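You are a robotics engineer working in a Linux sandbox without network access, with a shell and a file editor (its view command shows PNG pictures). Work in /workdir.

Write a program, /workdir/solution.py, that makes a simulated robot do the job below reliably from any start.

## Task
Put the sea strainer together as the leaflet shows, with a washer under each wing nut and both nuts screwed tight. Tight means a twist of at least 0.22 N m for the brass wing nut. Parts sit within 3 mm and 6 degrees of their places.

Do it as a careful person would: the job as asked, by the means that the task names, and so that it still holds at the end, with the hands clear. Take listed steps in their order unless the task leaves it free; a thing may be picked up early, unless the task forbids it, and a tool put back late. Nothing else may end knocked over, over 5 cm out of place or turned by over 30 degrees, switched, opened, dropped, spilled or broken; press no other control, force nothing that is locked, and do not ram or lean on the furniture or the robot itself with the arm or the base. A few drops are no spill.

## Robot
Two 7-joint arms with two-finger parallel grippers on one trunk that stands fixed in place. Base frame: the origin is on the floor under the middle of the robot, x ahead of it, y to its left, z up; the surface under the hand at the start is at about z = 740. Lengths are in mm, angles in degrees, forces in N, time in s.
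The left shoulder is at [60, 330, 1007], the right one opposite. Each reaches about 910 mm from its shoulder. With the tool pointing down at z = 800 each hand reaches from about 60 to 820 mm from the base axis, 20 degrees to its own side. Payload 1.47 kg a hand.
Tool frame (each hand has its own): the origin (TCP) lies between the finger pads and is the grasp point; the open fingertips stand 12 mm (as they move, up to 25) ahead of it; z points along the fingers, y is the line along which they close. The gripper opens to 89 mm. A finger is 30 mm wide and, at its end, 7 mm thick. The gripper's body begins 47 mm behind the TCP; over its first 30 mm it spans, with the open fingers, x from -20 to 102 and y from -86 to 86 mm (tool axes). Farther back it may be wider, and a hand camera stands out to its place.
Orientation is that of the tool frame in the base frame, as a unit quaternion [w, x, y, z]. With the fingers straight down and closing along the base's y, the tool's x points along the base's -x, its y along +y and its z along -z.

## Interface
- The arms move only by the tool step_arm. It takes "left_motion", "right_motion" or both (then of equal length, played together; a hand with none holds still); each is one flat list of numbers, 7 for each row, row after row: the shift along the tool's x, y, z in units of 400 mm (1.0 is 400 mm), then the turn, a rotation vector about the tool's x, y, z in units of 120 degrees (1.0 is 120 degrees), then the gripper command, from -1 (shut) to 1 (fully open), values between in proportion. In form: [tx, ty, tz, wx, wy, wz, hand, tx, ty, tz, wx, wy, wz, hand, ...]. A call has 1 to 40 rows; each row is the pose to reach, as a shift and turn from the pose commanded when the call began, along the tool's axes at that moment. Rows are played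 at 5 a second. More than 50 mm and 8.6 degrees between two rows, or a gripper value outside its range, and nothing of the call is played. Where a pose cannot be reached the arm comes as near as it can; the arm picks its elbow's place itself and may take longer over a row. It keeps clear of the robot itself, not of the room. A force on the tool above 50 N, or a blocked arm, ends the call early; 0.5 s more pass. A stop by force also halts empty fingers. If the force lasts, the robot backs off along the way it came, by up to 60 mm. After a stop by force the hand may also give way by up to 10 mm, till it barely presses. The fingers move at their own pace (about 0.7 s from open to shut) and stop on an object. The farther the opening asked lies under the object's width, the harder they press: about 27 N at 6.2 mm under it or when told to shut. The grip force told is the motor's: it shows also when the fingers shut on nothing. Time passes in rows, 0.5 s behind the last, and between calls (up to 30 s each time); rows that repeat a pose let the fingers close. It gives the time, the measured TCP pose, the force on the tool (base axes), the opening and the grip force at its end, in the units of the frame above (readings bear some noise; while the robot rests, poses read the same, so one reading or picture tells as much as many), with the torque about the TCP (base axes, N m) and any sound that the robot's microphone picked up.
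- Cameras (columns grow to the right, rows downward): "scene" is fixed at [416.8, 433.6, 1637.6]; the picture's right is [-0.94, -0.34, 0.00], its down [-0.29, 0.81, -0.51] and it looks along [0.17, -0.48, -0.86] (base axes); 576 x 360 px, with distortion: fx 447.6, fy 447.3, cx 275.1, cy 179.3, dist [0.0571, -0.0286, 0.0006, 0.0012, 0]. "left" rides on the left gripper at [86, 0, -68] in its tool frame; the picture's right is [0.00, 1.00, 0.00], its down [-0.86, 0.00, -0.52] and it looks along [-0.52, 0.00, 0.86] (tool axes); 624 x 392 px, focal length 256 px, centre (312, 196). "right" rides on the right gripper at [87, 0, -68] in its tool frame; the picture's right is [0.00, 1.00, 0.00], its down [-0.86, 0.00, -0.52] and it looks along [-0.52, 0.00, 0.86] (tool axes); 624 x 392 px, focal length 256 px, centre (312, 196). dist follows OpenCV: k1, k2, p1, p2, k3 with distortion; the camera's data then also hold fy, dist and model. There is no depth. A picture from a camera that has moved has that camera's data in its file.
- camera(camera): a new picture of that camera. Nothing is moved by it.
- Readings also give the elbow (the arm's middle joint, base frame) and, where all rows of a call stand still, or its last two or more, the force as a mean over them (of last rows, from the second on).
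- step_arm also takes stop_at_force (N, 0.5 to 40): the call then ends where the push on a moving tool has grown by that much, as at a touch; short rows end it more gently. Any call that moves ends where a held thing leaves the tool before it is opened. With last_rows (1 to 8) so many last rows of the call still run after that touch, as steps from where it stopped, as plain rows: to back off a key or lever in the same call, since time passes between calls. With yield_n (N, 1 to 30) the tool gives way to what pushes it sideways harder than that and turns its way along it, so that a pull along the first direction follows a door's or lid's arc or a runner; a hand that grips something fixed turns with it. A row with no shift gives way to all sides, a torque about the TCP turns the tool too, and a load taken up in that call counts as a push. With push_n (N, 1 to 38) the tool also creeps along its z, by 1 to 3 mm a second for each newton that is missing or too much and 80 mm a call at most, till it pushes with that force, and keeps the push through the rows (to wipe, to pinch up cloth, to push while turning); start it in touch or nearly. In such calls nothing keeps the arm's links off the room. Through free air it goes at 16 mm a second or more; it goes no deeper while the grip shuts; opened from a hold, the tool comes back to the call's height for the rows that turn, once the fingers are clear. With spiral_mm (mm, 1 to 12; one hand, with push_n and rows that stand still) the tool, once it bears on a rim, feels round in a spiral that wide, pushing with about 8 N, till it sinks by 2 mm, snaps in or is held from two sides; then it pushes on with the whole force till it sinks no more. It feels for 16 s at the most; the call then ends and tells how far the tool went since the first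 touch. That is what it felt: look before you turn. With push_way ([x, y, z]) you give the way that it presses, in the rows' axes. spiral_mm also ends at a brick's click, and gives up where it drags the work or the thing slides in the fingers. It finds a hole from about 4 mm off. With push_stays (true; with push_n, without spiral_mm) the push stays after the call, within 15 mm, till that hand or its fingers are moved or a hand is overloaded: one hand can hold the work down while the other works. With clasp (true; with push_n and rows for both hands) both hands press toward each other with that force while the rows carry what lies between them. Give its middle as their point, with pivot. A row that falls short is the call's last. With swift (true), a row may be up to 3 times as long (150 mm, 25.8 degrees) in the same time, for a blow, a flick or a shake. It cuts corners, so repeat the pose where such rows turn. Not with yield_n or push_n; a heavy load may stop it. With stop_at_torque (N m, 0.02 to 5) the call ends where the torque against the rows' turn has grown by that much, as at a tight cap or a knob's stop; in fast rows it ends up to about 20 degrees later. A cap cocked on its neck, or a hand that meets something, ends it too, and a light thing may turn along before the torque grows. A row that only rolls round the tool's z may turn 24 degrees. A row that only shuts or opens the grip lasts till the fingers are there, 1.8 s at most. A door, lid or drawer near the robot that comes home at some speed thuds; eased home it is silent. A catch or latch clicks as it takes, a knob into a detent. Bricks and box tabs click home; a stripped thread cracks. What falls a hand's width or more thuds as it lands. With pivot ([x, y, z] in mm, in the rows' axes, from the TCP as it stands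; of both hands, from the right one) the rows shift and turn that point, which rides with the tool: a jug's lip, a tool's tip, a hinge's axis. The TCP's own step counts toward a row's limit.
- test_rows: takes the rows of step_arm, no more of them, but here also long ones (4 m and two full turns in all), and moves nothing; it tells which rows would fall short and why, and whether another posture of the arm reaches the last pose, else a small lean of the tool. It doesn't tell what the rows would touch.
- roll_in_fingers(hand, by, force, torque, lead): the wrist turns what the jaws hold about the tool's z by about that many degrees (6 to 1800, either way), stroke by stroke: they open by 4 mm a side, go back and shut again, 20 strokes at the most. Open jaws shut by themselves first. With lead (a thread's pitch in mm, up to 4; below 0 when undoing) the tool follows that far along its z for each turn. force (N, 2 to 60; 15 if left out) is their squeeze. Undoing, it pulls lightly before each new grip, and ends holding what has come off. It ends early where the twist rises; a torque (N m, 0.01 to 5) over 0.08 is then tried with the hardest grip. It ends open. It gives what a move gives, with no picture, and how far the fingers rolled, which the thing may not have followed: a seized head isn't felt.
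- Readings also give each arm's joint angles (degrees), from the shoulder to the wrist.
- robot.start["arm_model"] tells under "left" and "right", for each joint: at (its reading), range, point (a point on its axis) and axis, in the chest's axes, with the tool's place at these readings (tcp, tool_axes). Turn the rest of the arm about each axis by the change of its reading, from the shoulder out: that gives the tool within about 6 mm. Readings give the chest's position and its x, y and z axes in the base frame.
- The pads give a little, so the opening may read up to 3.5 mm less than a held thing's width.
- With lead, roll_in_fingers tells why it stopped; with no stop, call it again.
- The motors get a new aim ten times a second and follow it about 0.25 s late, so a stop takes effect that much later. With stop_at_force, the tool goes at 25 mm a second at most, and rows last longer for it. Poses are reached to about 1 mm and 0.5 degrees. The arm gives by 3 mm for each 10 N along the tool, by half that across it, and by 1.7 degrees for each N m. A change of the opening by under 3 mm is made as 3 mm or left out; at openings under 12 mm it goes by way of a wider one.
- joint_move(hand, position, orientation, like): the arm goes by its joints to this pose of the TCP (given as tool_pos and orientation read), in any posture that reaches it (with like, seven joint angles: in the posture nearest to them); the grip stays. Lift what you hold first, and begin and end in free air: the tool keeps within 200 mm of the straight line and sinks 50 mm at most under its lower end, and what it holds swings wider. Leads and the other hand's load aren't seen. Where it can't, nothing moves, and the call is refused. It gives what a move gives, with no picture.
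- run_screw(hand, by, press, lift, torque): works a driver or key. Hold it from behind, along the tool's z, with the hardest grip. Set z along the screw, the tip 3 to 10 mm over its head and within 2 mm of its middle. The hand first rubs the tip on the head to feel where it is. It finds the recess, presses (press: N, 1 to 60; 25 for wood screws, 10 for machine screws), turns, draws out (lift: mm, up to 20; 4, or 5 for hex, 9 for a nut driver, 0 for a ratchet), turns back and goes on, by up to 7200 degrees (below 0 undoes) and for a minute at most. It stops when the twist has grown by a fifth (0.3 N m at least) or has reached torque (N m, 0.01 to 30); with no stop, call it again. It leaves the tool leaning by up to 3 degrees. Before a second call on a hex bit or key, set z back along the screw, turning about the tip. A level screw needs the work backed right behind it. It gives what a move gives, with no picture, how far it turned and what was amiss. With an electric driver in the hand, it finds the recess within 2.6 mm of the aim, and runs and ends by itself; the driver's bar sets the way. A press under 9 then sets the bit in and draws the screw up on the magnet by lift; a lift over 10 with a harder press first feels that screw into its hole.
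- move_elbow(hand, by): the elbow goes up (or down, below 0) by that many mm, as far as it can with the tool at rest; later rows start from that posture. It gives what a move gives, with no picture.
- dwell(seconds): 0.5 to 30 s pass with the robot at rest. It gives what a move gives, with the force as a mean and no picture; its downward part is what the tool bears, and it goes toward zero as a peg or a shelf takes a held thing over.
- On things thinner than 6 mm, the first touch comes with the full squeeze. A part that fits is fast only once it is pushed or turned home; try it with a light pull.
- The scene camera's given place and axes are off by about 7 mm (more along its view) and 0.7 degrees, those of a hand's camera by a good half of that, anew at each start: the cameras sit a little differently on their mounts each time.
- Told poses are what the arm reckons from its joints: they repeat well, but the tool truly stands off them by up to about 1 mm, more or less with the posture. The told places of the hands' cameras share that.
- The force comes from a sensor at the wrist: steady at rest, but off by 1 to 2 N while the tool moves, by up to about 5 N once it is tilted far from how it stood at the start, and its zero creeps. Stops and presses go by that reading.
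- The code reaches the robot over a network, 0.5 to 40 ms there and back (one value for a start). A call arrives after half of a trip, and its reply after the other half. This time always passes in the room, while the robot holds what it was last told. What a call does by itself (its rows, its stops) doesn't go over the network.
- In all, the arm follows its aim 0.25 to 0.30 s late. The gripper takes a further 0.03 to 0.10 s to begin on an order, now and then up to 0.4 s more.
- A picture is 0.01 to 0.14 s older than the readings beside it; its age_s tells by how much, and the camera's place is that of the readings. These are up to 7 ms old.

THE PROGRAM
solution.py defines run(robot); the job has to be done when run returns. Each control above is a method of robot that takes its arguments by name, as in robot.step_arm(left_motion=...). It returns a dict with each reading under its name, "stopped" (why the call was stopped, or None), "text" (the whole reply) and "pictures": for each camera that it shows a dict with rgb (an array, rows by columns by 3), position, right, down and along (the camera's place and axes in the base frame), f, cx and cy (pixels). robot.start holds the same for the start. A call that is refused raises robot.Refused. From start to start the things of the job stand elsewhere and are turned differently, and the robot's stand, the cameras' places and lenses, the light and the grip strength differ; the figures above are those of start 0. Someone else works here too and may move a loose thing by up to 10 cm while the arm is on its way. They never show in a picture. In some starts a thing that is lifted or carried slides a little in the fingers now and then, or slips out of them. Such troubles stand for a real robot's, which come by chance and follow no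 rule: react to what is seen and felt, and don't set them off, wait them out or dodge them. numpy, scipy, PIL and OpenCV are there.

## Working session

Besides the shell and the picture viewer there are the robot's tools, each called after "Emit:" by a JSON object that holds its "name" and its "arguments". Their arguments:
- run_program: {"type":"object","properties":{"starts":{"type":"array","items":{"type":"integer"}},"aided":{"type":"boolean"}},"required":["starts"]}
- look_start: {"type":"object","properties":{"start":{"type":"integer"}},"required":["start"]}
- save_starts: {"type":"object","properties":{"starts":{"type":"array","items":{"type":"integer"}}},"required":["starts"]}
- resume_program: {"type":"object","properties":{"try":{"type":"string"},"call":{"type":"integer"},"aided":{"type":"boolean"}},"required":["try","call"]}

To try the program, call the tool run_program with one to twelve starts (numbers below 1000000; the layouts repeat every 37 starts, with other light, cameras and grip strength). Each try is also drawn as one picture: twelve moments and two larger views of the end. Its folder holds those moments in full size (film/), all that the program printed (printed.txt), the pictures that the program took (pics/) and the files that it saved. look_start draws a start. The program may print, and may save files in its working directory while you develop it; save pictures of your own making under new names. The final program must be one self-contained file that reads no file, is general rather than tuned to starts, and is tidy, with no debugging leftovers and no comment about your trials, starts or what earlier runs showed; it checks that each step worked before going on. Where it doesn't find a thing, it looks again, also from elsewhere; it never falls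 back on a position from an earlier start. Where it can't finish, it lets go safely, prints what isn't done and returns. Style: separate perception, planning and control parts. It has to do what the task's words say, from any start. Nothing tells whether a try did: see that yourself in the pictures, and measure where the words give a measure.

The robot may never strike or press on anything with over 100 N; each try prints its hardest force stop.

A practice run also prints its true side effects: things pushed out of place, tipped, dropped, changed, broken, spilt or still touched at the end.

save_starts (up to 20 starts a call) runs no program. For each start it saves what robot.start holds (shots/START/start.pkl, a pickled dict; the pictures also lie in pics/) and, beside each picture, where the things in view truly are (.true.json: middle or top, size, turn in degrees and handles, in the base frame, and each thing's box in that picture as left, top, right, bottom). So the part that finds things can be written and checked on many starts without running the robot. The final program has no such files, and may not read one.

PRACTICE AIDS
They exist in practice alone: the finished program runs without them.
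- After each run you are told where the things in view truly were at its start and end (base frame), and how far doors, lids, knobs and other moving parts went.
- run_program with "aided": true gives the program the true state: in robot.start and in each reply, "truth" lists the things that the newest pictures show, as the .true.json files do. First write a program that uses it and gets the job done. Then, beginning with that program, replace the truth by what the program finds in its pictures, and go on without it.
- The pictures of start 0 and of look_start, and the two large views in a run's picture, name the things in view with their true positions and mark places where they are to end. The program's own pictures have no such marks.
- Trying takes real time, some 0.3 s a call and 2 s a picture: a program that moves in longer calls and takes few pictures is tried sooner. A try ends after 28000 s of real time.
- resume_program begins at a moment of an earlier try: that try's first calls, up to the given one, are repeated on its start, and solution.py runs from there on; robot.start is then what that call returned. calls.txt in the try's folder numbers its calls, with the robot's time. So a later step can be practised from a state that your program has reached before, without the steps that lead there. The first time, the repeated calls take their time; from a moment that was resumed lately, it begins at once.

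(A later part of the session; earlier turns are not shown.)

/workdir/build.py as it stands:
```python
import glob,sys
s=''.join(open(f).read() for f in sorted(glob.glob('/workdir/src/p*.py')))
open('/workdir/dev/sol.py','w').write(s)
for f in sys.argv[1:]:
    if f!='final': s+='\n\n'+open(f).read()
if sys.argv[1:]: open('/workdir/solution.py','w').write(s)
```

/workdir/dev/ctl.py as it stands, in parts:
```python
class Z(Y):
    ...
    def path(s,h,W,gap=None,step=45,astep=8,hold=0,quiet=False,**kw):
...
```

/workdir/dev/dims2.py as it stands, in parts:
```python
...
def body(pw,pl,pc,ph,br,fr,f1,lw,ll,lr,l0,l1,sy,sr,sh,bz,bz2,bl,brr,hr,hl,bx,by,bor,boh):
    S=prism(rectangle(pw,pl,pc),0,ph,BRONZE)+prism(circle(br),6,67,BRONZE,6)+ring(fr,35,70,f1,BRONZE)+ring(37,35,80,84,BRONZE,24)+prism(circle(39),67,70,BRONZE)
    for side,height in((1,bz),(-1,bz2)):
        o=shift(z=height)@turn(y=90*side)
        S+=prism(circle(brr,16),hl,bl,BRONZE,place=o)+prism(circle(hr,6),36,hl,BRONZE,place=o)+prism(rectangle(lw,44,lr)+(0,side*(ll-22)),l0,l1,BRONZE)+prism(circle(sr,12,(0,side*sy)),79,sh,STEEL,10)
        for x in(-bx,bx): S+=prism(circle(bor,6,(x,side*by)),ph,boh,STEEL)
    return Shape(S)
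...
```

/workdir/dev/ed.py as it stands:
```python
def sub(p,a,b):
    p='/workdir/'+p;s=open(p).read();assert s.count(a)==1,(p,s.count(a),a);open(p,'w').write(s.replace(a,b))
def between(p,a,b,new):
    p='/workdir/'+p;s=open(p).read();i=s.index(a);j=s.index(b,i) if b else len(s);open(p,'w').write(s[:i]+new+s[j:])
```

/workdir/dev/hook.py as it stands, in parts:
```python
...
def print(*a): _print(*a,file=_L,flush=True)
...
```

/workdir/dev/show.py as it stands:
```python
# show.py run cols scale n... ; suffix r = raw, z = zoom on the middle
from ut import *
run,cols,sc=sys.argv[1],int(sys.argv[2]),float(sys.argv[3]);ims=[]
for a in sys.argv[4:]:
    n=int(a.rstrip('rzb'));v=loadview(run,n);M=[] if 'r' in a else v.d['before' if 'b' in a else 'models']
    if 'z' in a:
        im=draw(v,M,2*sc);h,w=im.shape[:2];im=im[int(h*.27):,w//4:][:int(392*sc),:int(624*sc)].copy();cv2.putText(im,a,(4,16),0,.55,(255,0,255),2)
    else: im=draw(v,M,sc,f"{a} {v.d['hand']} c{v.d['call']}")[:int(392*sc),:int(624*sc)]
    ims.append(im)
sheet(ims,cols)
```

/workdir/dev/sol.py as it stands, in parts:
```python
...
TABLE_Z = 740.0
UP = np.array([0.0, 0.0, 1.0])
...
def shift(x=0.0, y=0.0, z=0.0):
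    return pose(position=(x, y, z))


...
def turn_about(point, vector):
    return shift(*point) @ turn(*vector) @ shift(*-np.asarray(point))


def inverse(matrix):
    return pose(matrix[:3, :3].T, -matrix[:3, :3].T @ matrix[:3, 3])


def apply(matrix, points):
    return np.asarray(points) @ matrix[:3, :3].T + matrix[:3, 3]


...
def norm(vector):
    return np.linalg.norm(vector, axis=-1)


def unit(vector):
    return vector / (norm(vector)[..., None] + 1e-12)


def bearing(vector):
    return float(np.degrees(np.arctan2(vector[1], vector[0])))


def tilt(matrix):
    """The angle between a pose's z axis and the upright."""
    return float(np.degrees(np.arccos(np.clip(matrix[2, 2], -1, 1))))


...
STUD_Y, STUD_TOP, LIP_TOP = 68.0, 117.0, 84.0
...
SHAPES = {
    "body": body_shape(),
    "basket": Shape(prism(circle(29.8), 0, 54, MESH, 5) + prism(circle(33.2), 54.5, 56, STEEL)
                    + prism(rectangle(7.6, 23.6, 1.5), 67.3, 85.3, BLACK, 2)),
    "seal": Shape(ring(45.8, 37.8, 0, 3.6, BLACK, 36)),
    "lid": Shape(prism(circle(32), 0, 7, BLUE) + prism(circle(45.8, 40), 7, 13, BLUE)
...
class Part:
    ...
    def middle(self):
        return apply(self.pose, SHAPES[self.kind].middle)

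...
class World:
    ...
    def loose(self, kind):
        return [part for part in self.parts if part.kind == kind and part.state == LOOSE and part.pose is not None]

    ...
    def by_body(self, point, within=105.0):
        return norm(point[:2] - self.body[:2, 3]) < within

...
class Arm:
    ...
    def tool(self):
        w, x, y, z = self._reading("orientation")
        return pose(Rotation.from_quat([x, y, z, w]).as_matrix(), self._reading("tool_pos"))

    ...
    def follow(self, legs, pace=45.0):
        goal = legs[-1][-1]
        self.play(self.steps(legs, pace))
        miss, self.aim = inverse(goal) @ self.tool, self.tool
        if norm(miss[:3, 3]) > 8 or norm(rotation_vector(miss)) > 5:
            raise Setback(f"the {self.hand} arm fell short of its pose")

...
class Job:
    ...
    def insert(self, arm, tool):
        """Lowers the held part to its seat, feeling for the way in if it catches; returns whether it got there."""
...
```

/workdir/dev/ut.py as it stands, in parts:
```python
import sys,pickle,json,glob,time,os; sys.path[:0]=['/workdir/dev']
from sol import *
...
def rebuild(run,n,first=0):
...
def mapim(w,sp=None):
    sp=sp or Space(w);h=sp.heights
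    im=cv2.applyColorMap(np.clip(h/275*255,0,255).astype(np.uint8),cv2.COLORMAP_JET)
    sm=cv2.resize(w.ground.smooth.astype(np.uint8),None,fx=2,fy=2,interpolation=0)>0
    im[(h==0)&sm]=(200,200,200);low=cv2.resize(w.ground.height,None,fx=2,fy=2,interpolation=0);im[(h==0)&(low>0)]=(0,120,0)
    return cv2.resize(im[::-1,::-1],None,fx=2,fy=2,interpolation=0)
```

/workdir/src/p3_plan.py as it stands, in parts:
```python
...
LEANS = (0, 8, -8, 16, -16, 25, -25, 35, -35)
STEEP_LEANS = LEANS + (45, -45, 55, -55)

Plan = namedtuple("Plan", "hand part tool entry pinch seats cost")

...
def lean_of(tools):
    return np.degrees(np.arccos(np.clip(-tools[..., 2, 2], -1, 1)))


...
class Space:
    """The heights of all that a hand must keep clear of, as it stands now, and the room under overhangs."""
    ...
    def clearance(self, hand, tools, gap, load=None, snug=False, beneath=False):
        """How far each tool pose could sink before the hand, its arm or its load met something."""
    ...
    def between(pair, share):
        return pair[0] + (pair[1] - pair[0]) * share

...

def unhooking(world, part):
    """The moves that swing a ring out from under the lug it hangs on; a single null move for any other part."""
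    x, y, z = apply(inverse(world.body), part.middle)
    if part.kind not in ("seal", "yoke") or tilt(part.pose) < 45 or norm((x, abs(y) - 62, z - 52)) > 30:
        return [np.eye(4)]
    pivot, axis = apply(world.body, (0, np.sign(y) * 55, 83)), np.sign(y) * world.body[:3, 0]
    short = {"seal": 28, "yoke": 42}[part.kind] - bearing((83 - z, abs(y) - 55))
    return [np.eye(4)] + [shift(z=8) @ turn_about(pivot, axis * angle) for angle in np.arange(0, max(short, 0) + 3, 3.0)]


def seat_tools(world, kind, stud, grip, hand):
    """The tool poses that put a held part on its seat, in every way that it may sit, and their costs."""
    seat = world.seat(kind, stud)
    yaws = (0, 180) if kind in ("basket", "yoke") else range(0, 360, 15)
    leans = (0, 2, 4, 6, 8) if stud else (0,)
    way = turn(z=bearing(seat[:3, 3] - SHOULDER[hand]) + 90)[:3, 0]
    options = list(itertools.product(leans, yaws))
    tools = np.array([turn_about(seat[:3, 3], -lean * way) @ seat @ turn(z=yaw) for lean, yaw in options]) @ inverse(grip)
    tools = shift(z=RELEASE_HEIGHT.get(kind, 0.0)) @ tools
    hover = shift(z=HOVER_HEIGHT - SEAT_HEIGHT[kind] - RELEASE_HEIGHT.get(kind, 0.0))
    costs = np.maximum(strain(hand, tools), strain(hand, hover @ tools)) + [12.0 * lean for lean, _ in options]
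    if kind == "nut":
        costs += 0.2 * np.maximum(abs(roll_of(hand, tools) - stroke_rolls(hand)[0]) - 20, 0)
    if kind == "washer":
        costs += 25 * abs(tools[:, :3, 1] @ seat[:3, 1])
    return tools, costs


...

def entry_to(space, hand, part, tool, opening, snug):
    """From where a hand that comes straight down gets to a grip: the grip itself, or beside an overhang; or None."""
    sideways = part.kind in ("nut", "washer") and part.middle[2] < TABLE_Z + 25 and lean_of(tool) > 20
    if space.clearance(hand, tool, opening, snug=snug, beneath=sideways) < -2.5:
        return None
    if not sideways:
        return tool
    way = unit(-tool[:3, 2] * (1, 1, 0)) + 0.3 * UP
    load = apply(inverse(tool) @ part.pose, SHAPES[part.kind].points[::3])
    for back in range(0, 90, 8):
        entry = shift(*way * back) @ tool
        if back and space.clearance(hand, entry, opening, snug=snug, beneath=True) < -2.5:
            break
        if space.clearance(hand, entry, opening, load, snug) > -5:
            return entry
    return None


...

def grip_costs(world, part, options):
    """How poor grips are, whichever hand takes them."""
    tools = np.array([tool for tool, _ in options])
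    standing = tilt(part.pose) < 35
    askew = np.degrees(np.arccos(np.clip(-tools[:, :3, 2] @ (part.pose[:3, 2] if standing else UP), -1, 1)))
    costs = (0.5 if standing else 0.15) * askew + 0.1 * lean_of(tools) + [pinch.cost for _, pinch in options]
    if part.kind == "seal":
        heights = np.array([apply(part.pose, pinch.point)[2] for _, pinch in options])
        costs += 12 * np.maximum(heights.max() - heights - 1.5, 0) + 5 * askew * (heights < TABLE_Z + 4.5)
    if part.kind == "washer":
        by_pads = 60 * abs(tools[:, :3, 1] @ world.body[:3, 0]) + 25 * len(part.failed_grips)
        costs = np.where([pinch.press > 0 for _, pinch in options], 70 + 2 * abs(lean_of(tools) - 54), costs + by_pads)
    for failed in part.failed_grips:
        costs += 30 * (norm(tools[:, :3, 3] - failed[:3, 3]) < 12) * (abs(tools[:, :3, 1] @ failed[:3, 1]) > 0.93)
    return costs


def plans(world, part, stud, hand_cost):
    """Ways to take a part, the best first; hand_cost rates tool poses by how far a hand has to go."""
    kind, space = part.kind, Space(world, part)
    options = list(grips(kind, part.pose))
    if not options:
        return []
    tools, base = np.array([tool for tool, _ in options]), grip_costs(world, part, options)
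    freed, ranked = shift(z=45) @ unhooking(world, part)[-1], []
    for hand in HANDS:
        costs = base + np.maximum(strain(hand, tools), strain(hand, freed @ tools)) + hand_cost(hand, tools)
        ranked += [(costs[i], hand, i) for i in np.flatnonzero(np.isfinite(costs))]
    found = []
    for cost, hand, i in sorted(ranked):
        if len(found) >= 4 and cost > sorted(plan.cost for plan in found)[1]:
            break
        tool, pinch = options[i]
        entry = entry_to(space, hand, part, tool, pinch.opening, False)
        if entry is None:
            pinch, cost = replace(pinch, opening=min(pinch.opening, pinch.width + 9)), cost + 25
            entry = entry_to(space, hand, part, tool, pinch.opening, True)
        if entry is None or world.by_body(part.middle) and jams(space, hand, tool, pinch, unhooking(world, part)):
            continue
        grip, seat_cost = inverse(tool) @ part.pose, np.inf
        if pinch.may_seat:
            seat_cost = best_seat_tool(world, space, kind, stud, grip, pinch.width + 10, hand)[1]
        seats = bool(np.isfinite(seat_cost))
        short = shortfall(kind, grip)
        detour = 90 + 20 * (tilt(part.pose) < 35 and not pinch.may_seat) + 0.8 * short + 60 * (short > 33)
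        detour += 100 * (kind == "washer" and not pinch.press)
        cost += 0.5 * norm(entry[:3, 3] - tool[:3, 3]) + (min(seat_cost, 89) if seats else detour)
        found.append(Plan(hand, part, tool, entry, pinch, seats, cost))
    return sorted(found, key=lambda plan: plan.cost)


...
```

```bash
cd /workdir; cat > /tmp/e.py <<'E'
import sys; sys.path.insert(0,'/workdir/dev')
from ed import *
between('src/p3_plan.py','def unhooking(','def seat_tools(','''def unhooking(world, part):
    """The moves that free a ring from the lug it hangs on; a single null move for any other part."""
    x, y, z = apply(inverse(world.body), part.middle)
    moves, out = [np.eye(4)], np.sign(y) * world.body[:3, 1]
    if part.kind not in ("seal", "yoke") or tilt(part.pose) < 45 or norm((x, abs(y) - 62, z - 52)) > 30:
        return moves
    if part.kind == "seal":
        return moves + [shift(*out * far + UP * (STUD_TOP - 26 - z)) for far in (0, 10, 20, 30, 40)]
    pivot, short = apply(world.body, (0, np.sign(y) * 55, 83)), 42 - bearing((83 - z, abs(y) - 55))
    return moves + [shift(z=4) @ turn_about(pivot, np.cross(out, UP) * angle) for angle in np.arange(0, short + 3, 3.0)]


''')
between('src/p3_plan.py','def entry_to(','def grip_costs(','''def entry_to(space, hand, part, tool, opening, risk):
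    """From where a hand that comes straight down gets to a grip: the grip itself, or beside an overhang; or None."""
    sideways = part.kind in ("nut", "washer") and part.middle[2] < TABLE_Z + 25 and lean_of(tool) > 20
    snug, least = risk > 0, -max(risk, 2.5)
    if space.clearance(hand, tool, opening, snug=snug, beneath=sideways) < least:
        return None
    if not sideways:
        return tool
    way = unit(-tool[:3, 2] * (1, 1, 0)) + 0.3 * UP
    load = apply(inverse(tool) @ part.pose, SHAPES[part.kind].points[::3])
    for back in range(0, 90, 8):
        entry = shift(*way * back) @ tool
        if back and space.clearance(hand, entry, opening, snug=snug, beneath=True) < least:
            break
        if space.clearance(hand, entry, opening, load, snug) > least - 2.5:
            return entry
    return None


def jams(space, hand, tool, pinch, moves, risk):
    """Whether the fingers would catch something else while they close, or in the moves that follow."""
    stages = [(tool, gap) for gap in np.arange(pinch.width, pinch.opening, 4.0)] + [(np.array(moves) @ tool, pinch.width)]
    return any(np.min(space.clearance(hand, tools, gap, snug=True, beneath=True)) < -max(risk, 2.5) for tools, gap in stages)


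''')
between('src/p3_plan.py','''        entry = entry_to(space, hand, part, tool, pinch.opening, False)''','''        grip, seat_cost = ''','''        for risk in RISKS:
            pinch = replace(pinch, opening=min(pinch.opening, pinch.width + 9)) if risk else pinch
            entry = entry_to(space, hand, part, tool, pinch.opening, risk)
            if entry is not None and not (world.by_body(part.middle) and jams(space, hand, tool, pinch, freeing, risk)):
                break
        else:
            continue
''')
sub('src/p3_plan.py','''    freed, ranked = shift(z=45) @ unhooking(world, part)[-1], []
''','''    freeing = unhooking(world, part)
    freed, ranked = shift(z=45) @ freeing[-1], []
''')
sub('src/p3_plan.py','''        cost += 0.5 * norm(entry[:3, 3] - tool[:3, 3]) + (min''','''        cost += RISKS[risk] + 0.5 * norm(entry[:3, 3] - tool[:3, 3]) + (min''')
sub('src/p3_plan.py','''STEEP_LEANS = LEANS + (45, -45, 55, -55)
''','''STEEP_LEANS = LEANS + (45, -45, 55, -55)
RISKS = {0.0: 0, 2.5: 25, 7.0: 200}  # how far a hand may cut into the margins round obstacles, and at what cost
''')
E
python /tmp/e.py; python build.py; cd dev; cat > t11.py <<'E'
from ut import *
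for a in sys.argv[1:]:
    run,n,kind,*i=a.split(':');w=rebuild(run,int(n))
    parts=w.loose(kind); part=parts[int(i[0])] if i else min(parts,key=lambda p:norm(p.middle-w.body[:3,3]))
    t=time.time();P=plans(w,part,1 if kind in('nut','washer') else None,lambda h,t:0)
    print(a,part.middle,'tilt %.0f'%tilt(part.pose),len(P),'%.1fs'%(time.time()-t))
    for p in P[:5]: print('  ',p.hand,apply(inverse(w.body),p.tool[:3,3]),'ln%.0f w%.0f o%.0f d%.0f c%.0f'%(lean_of(p.tool),p.pinch.width,p.pinch.opening,p.pinch.depth,p.cost),p.seats)
    cv2.imwrite('../v/m.png',mapim(w,Space(w,part)))
E
python t11.py 036_start151:28:seal 036_start150:61:seal 036_start152:63:seal 036_start142:16:basket 036_start161:156:nut; python show.py 036_start161 2 1.4 155 156 157 158;
```

```text
036_start151:28:seal [570.5  65.5 784.8] tilt 81 18 1.4s
   left [-22.1  48.3 102.6] ln9 w4 o13 d2 c459 False
   right [-22.1  48.3 102.6] ln9 w4 o13 d2 c459 False
   right [-22.1  48.3 102.6] ln9 w4 o13 d2 c461 False
   left [-26.4  48.9 102.3] ln19 w4 o13 d2 c461 False
   right [-26.4  48.9 102.3] ln19 w4 o13 d2 c461 False
036_start150:61:seal [567.1  17.8 784.5] tilt 80 10 1.5s
   left [-15.9  44.2 105.1] ln10 w4 o13 d2 c418 False
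   right [-15.9  44.2 105.1] ln10 w4 o13 d2 c418 False
   left [-15.9  44.2 105.1] ln10 w4 o13 d2 c419 False
   left [-20.2  43.3 104.7] ln19 w4 o13 d2 c420 False
   right [-20.2  43.3 104.7] ln19 w4 o13 d2 c420 False
036_start152:63:seal [668.  -35.4 784.4] tilt 80 10 1.4s
   left [-25.4  44.3 103.8] ln27 w4 o13 d2 c421 False
   right [-25.4  44.3 103.8] ln27 w4 o13 d2 c424 False
   right [-25.4  44.3 103.8] ln27 w4 o13 d2 c428 False
   left [-31.5  45.2  99.6] ln19 w4 o13 d2 c481 False
   right [-31.5  45.2  99.6] ln19 w4 o13 d2 c481 False
036_start142:16:basket [ 611.4 -173.5  772.9] tilt 88 0 0.1s
036_start161:156:nut [717.9  43.8 749. ] tilt 90 12 0.1s
   left [143.  -17.2  29.1] ln25 w22 o35 d7 c318 False
   right [143.  -17.2  29.1] ln25 w22 o35 d7 c318 False
   left [143.3 -19.   29. ] ln25 w27 o36 d7 c349 False
   right [143.3 -19.   29. ] ln25 w27 o36 d7 c349 False
   left [143.1 -16.9  29. ] ln25 w27 o36 d7 c359 False
```

View /workdir/v/m.png

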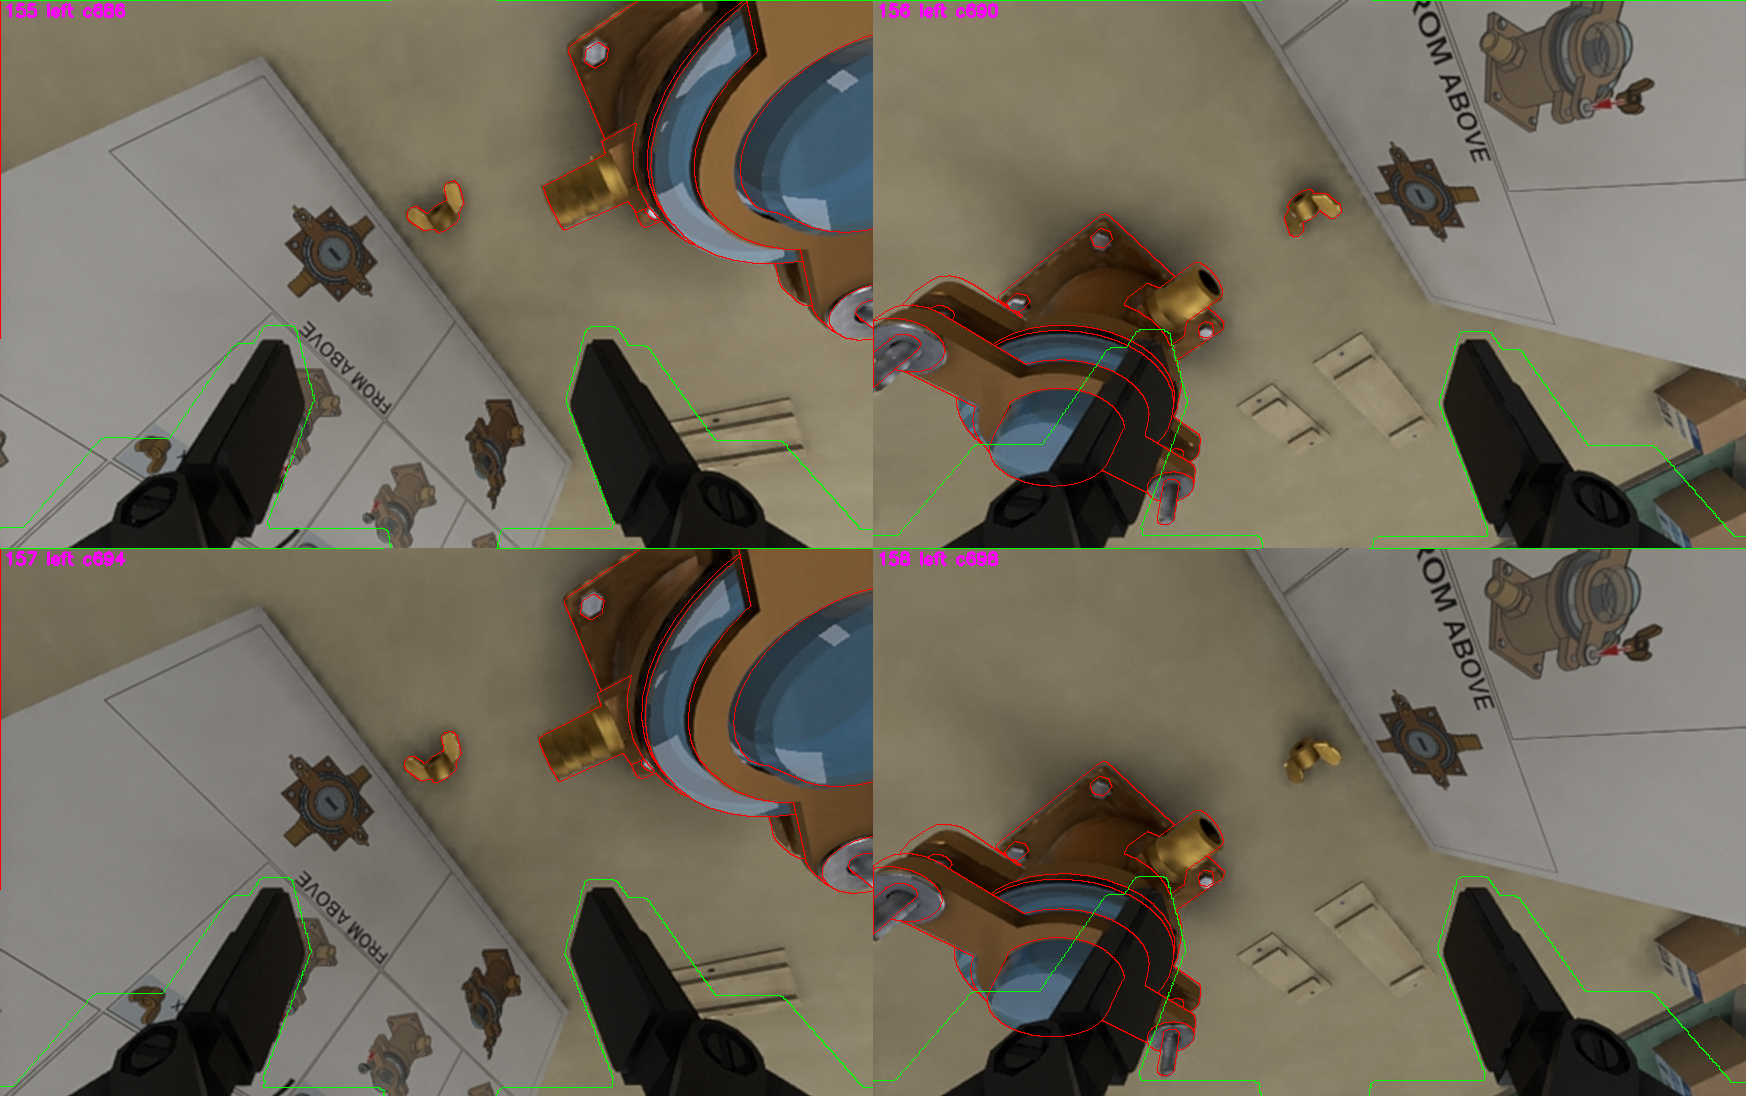

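```bash
cd /workdir; sed -n '/DROP nut/,/no hand got/p' runs/036_start161/log.txt | cut -c1-200; grep leaflet runs/036_start161/log.txt; cd dev; python t11.py 036_start161:156:nut 036_start161:20:nut:0 036_start161:20:nut:1; python t11.py 036_start161:156:nut >/dev/null
```

```text
[677] DROP nut at [-53.6  -4.7 128.3]
Trying again: dropped on purpose.
[678]   lost nut v153 [515.5  56.5 881.2]
[682]   hover True 105.0 left [715.2  41.6 768.4] hd-179 ln16 w22 c342
[683] LANDED nut v154 [(array([147.3, -16.7,   9. ]), 90, 0.0), (array([-60.7, -51.7,   8. ]), 121, -79.0)]
[683]   study nut
[690]   study nut
[698]   lost nut v158 [717.9  44.5 749.3]
Trying again: no hand got a good way to the nut.
[32] leaflet [748. 126.] 1.0
036_start161:156:nut [717.9  43.8 749. ] tilt 90 12 0.1s
   left [143.  -17.2  29.1] ln25 w22 o35 d7 c318 False
   right [143.  -17.2  29.1] ln25 w22 o35 d7 c318 False
   left [143.3 -19.   29. ] ln25 w27 o36 d7 c349 False
   right [143.3 -19.   29. ] ln25 w27 o36 d7 c349 False
   left [143.1 -16.9  29. ] ln25 w27 o36 d7 c359 False
036_start161:20:nut:0 [ 389.4 -175.7  749. ] tilt 89 136 0.1s
   left [-185.9 -236.8   28.1] ln16 w39 o54 d7 c120 False
   left [-187.1 -237.    29. ] ln25 w39 o54 d7 c120 False
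   left [-186.8 -237.    27.1] ln8 w39 o54 d7 c121 False
   left [-188.  -237.2   26.8] ln0 w39 o54 d7 c122 False
   left [-190.5 -237.7   28.9] ln35 w39 o54 d7 c126 False
036_start161:20:nut:1 [704.7  45.3 750.4] tilt 91 29 0.1s
   left [132.  -16.7  27.8] ln0 w36 o45 d7 c283 False
   left [132.8 -15.5  28.9] ln16 w22 o35 d7 c316 False
   left [132.9 -16.5  28.8] ln16 w27 o40 d7 c323 False
   right [132.8 -15.5  28.9] ln16 w22 o35 d7 c327 False
   right [132.9 -16.5  28.8] ln16 w27 o40 d7 c329 False
```

View /workdir/v/m.png

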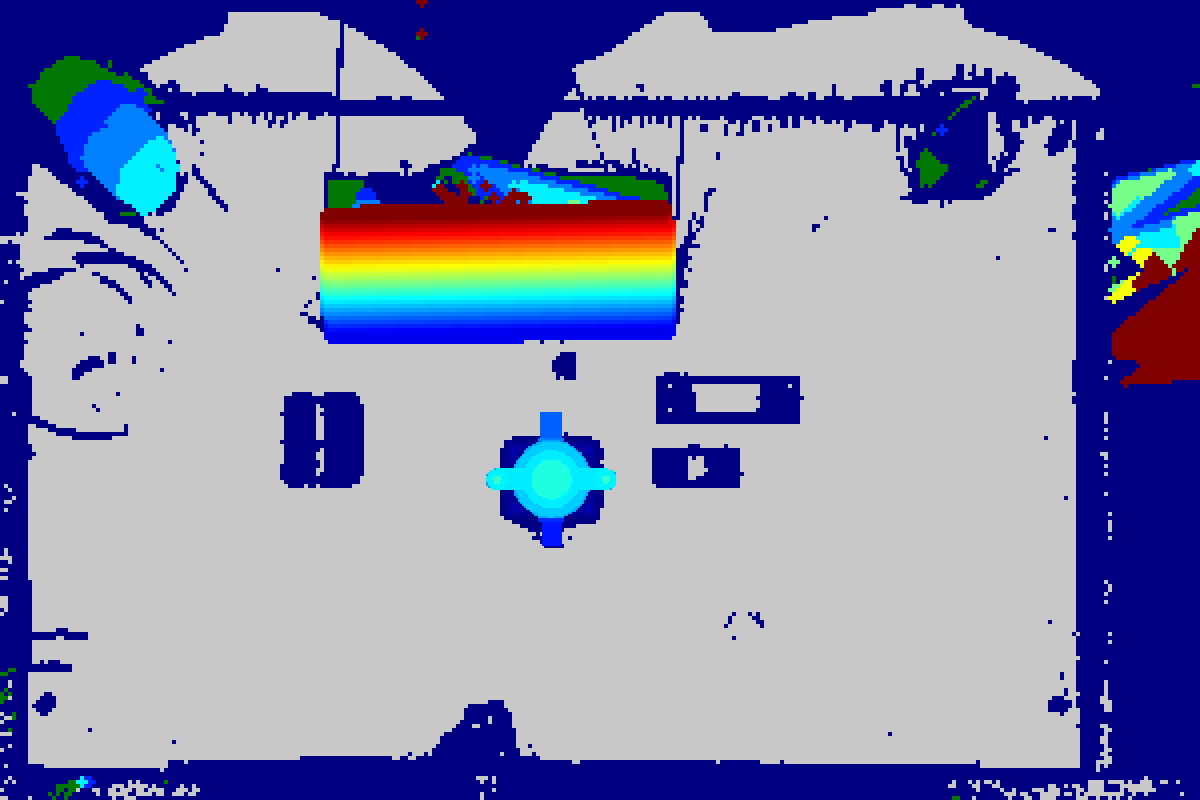

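```bash
cd /workdir/dev; python show.py 036_start150 3 1 13 14 15 16 17 18 19 20 21
```

```text
(no output)
```

View /workdir/v/m.png

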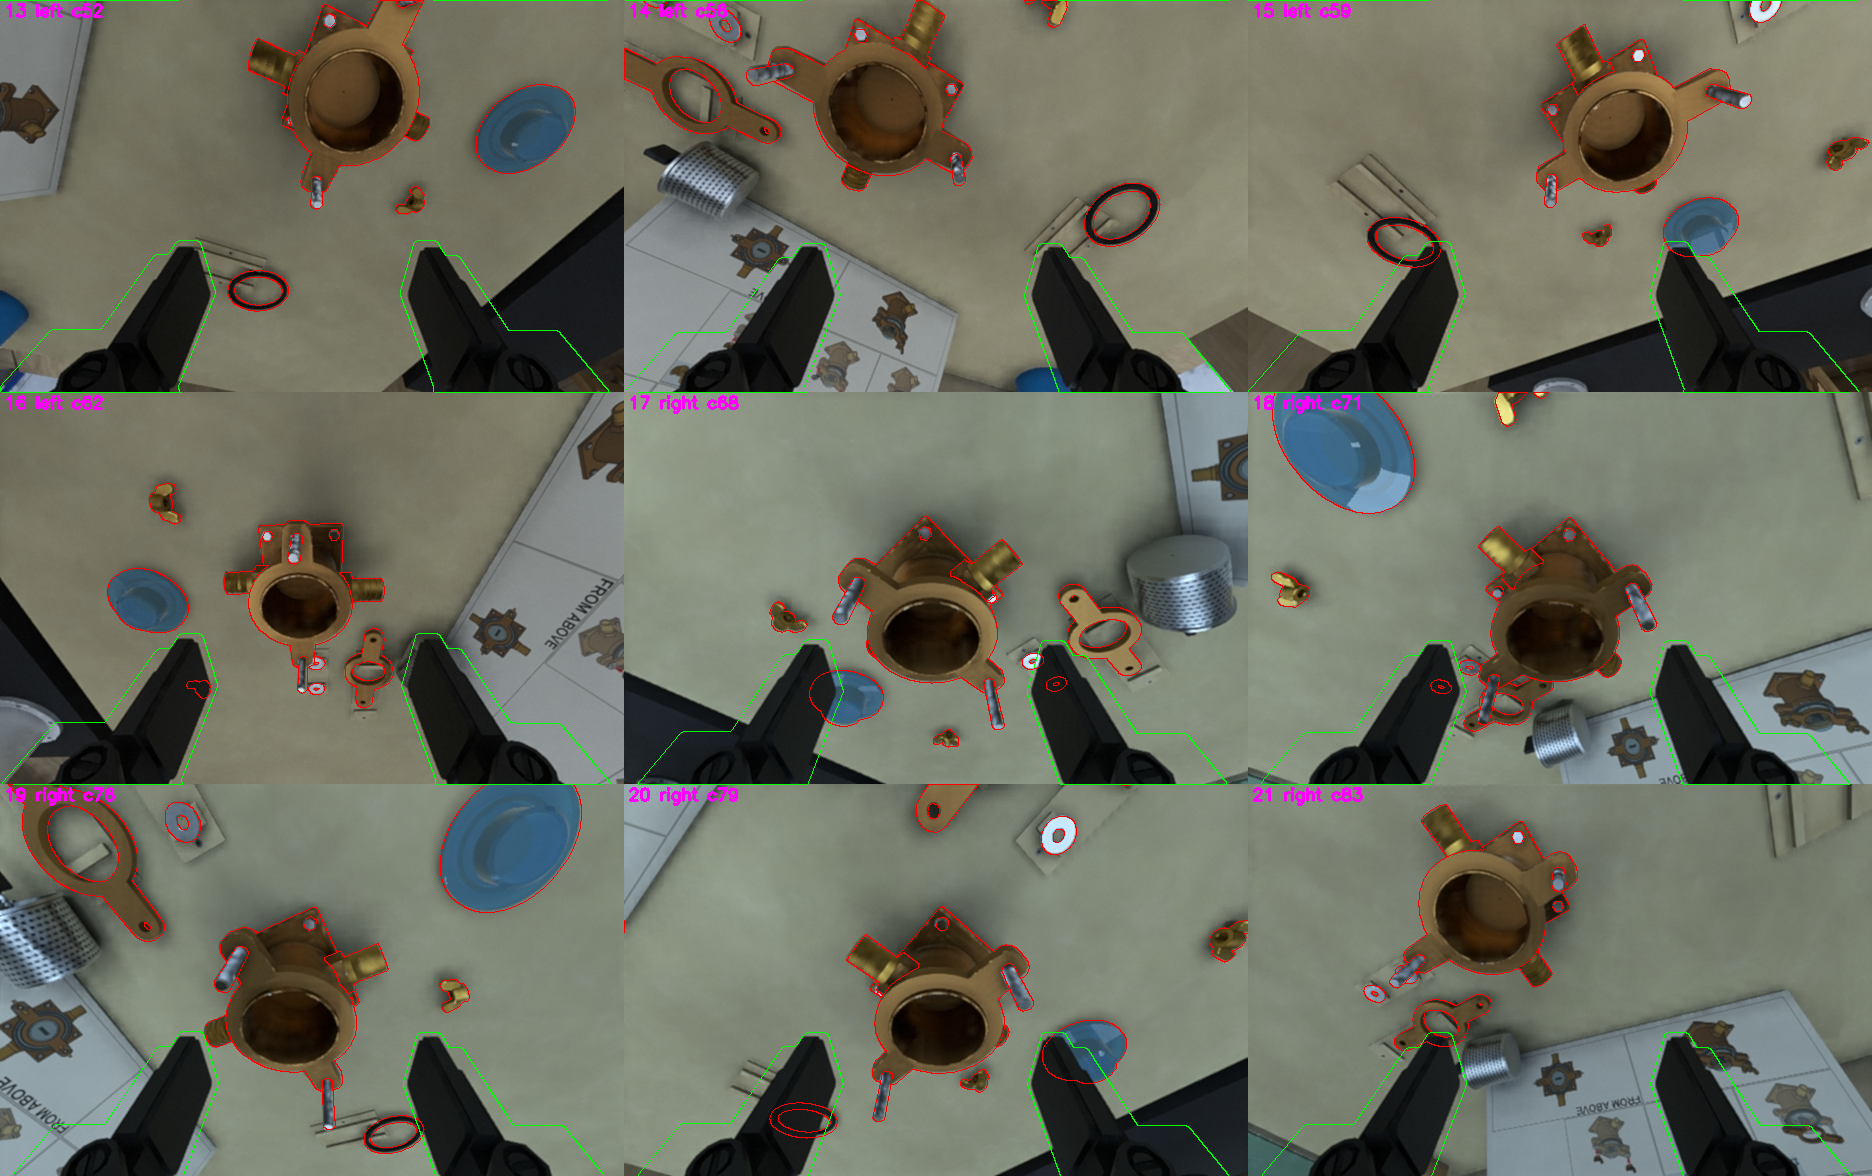

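```bash
cd /workdir/dev; python show.py 036_start146 3 1 63r 64r 65r 66r 70r 71r 70 71 72
```

```text
(no output)
```

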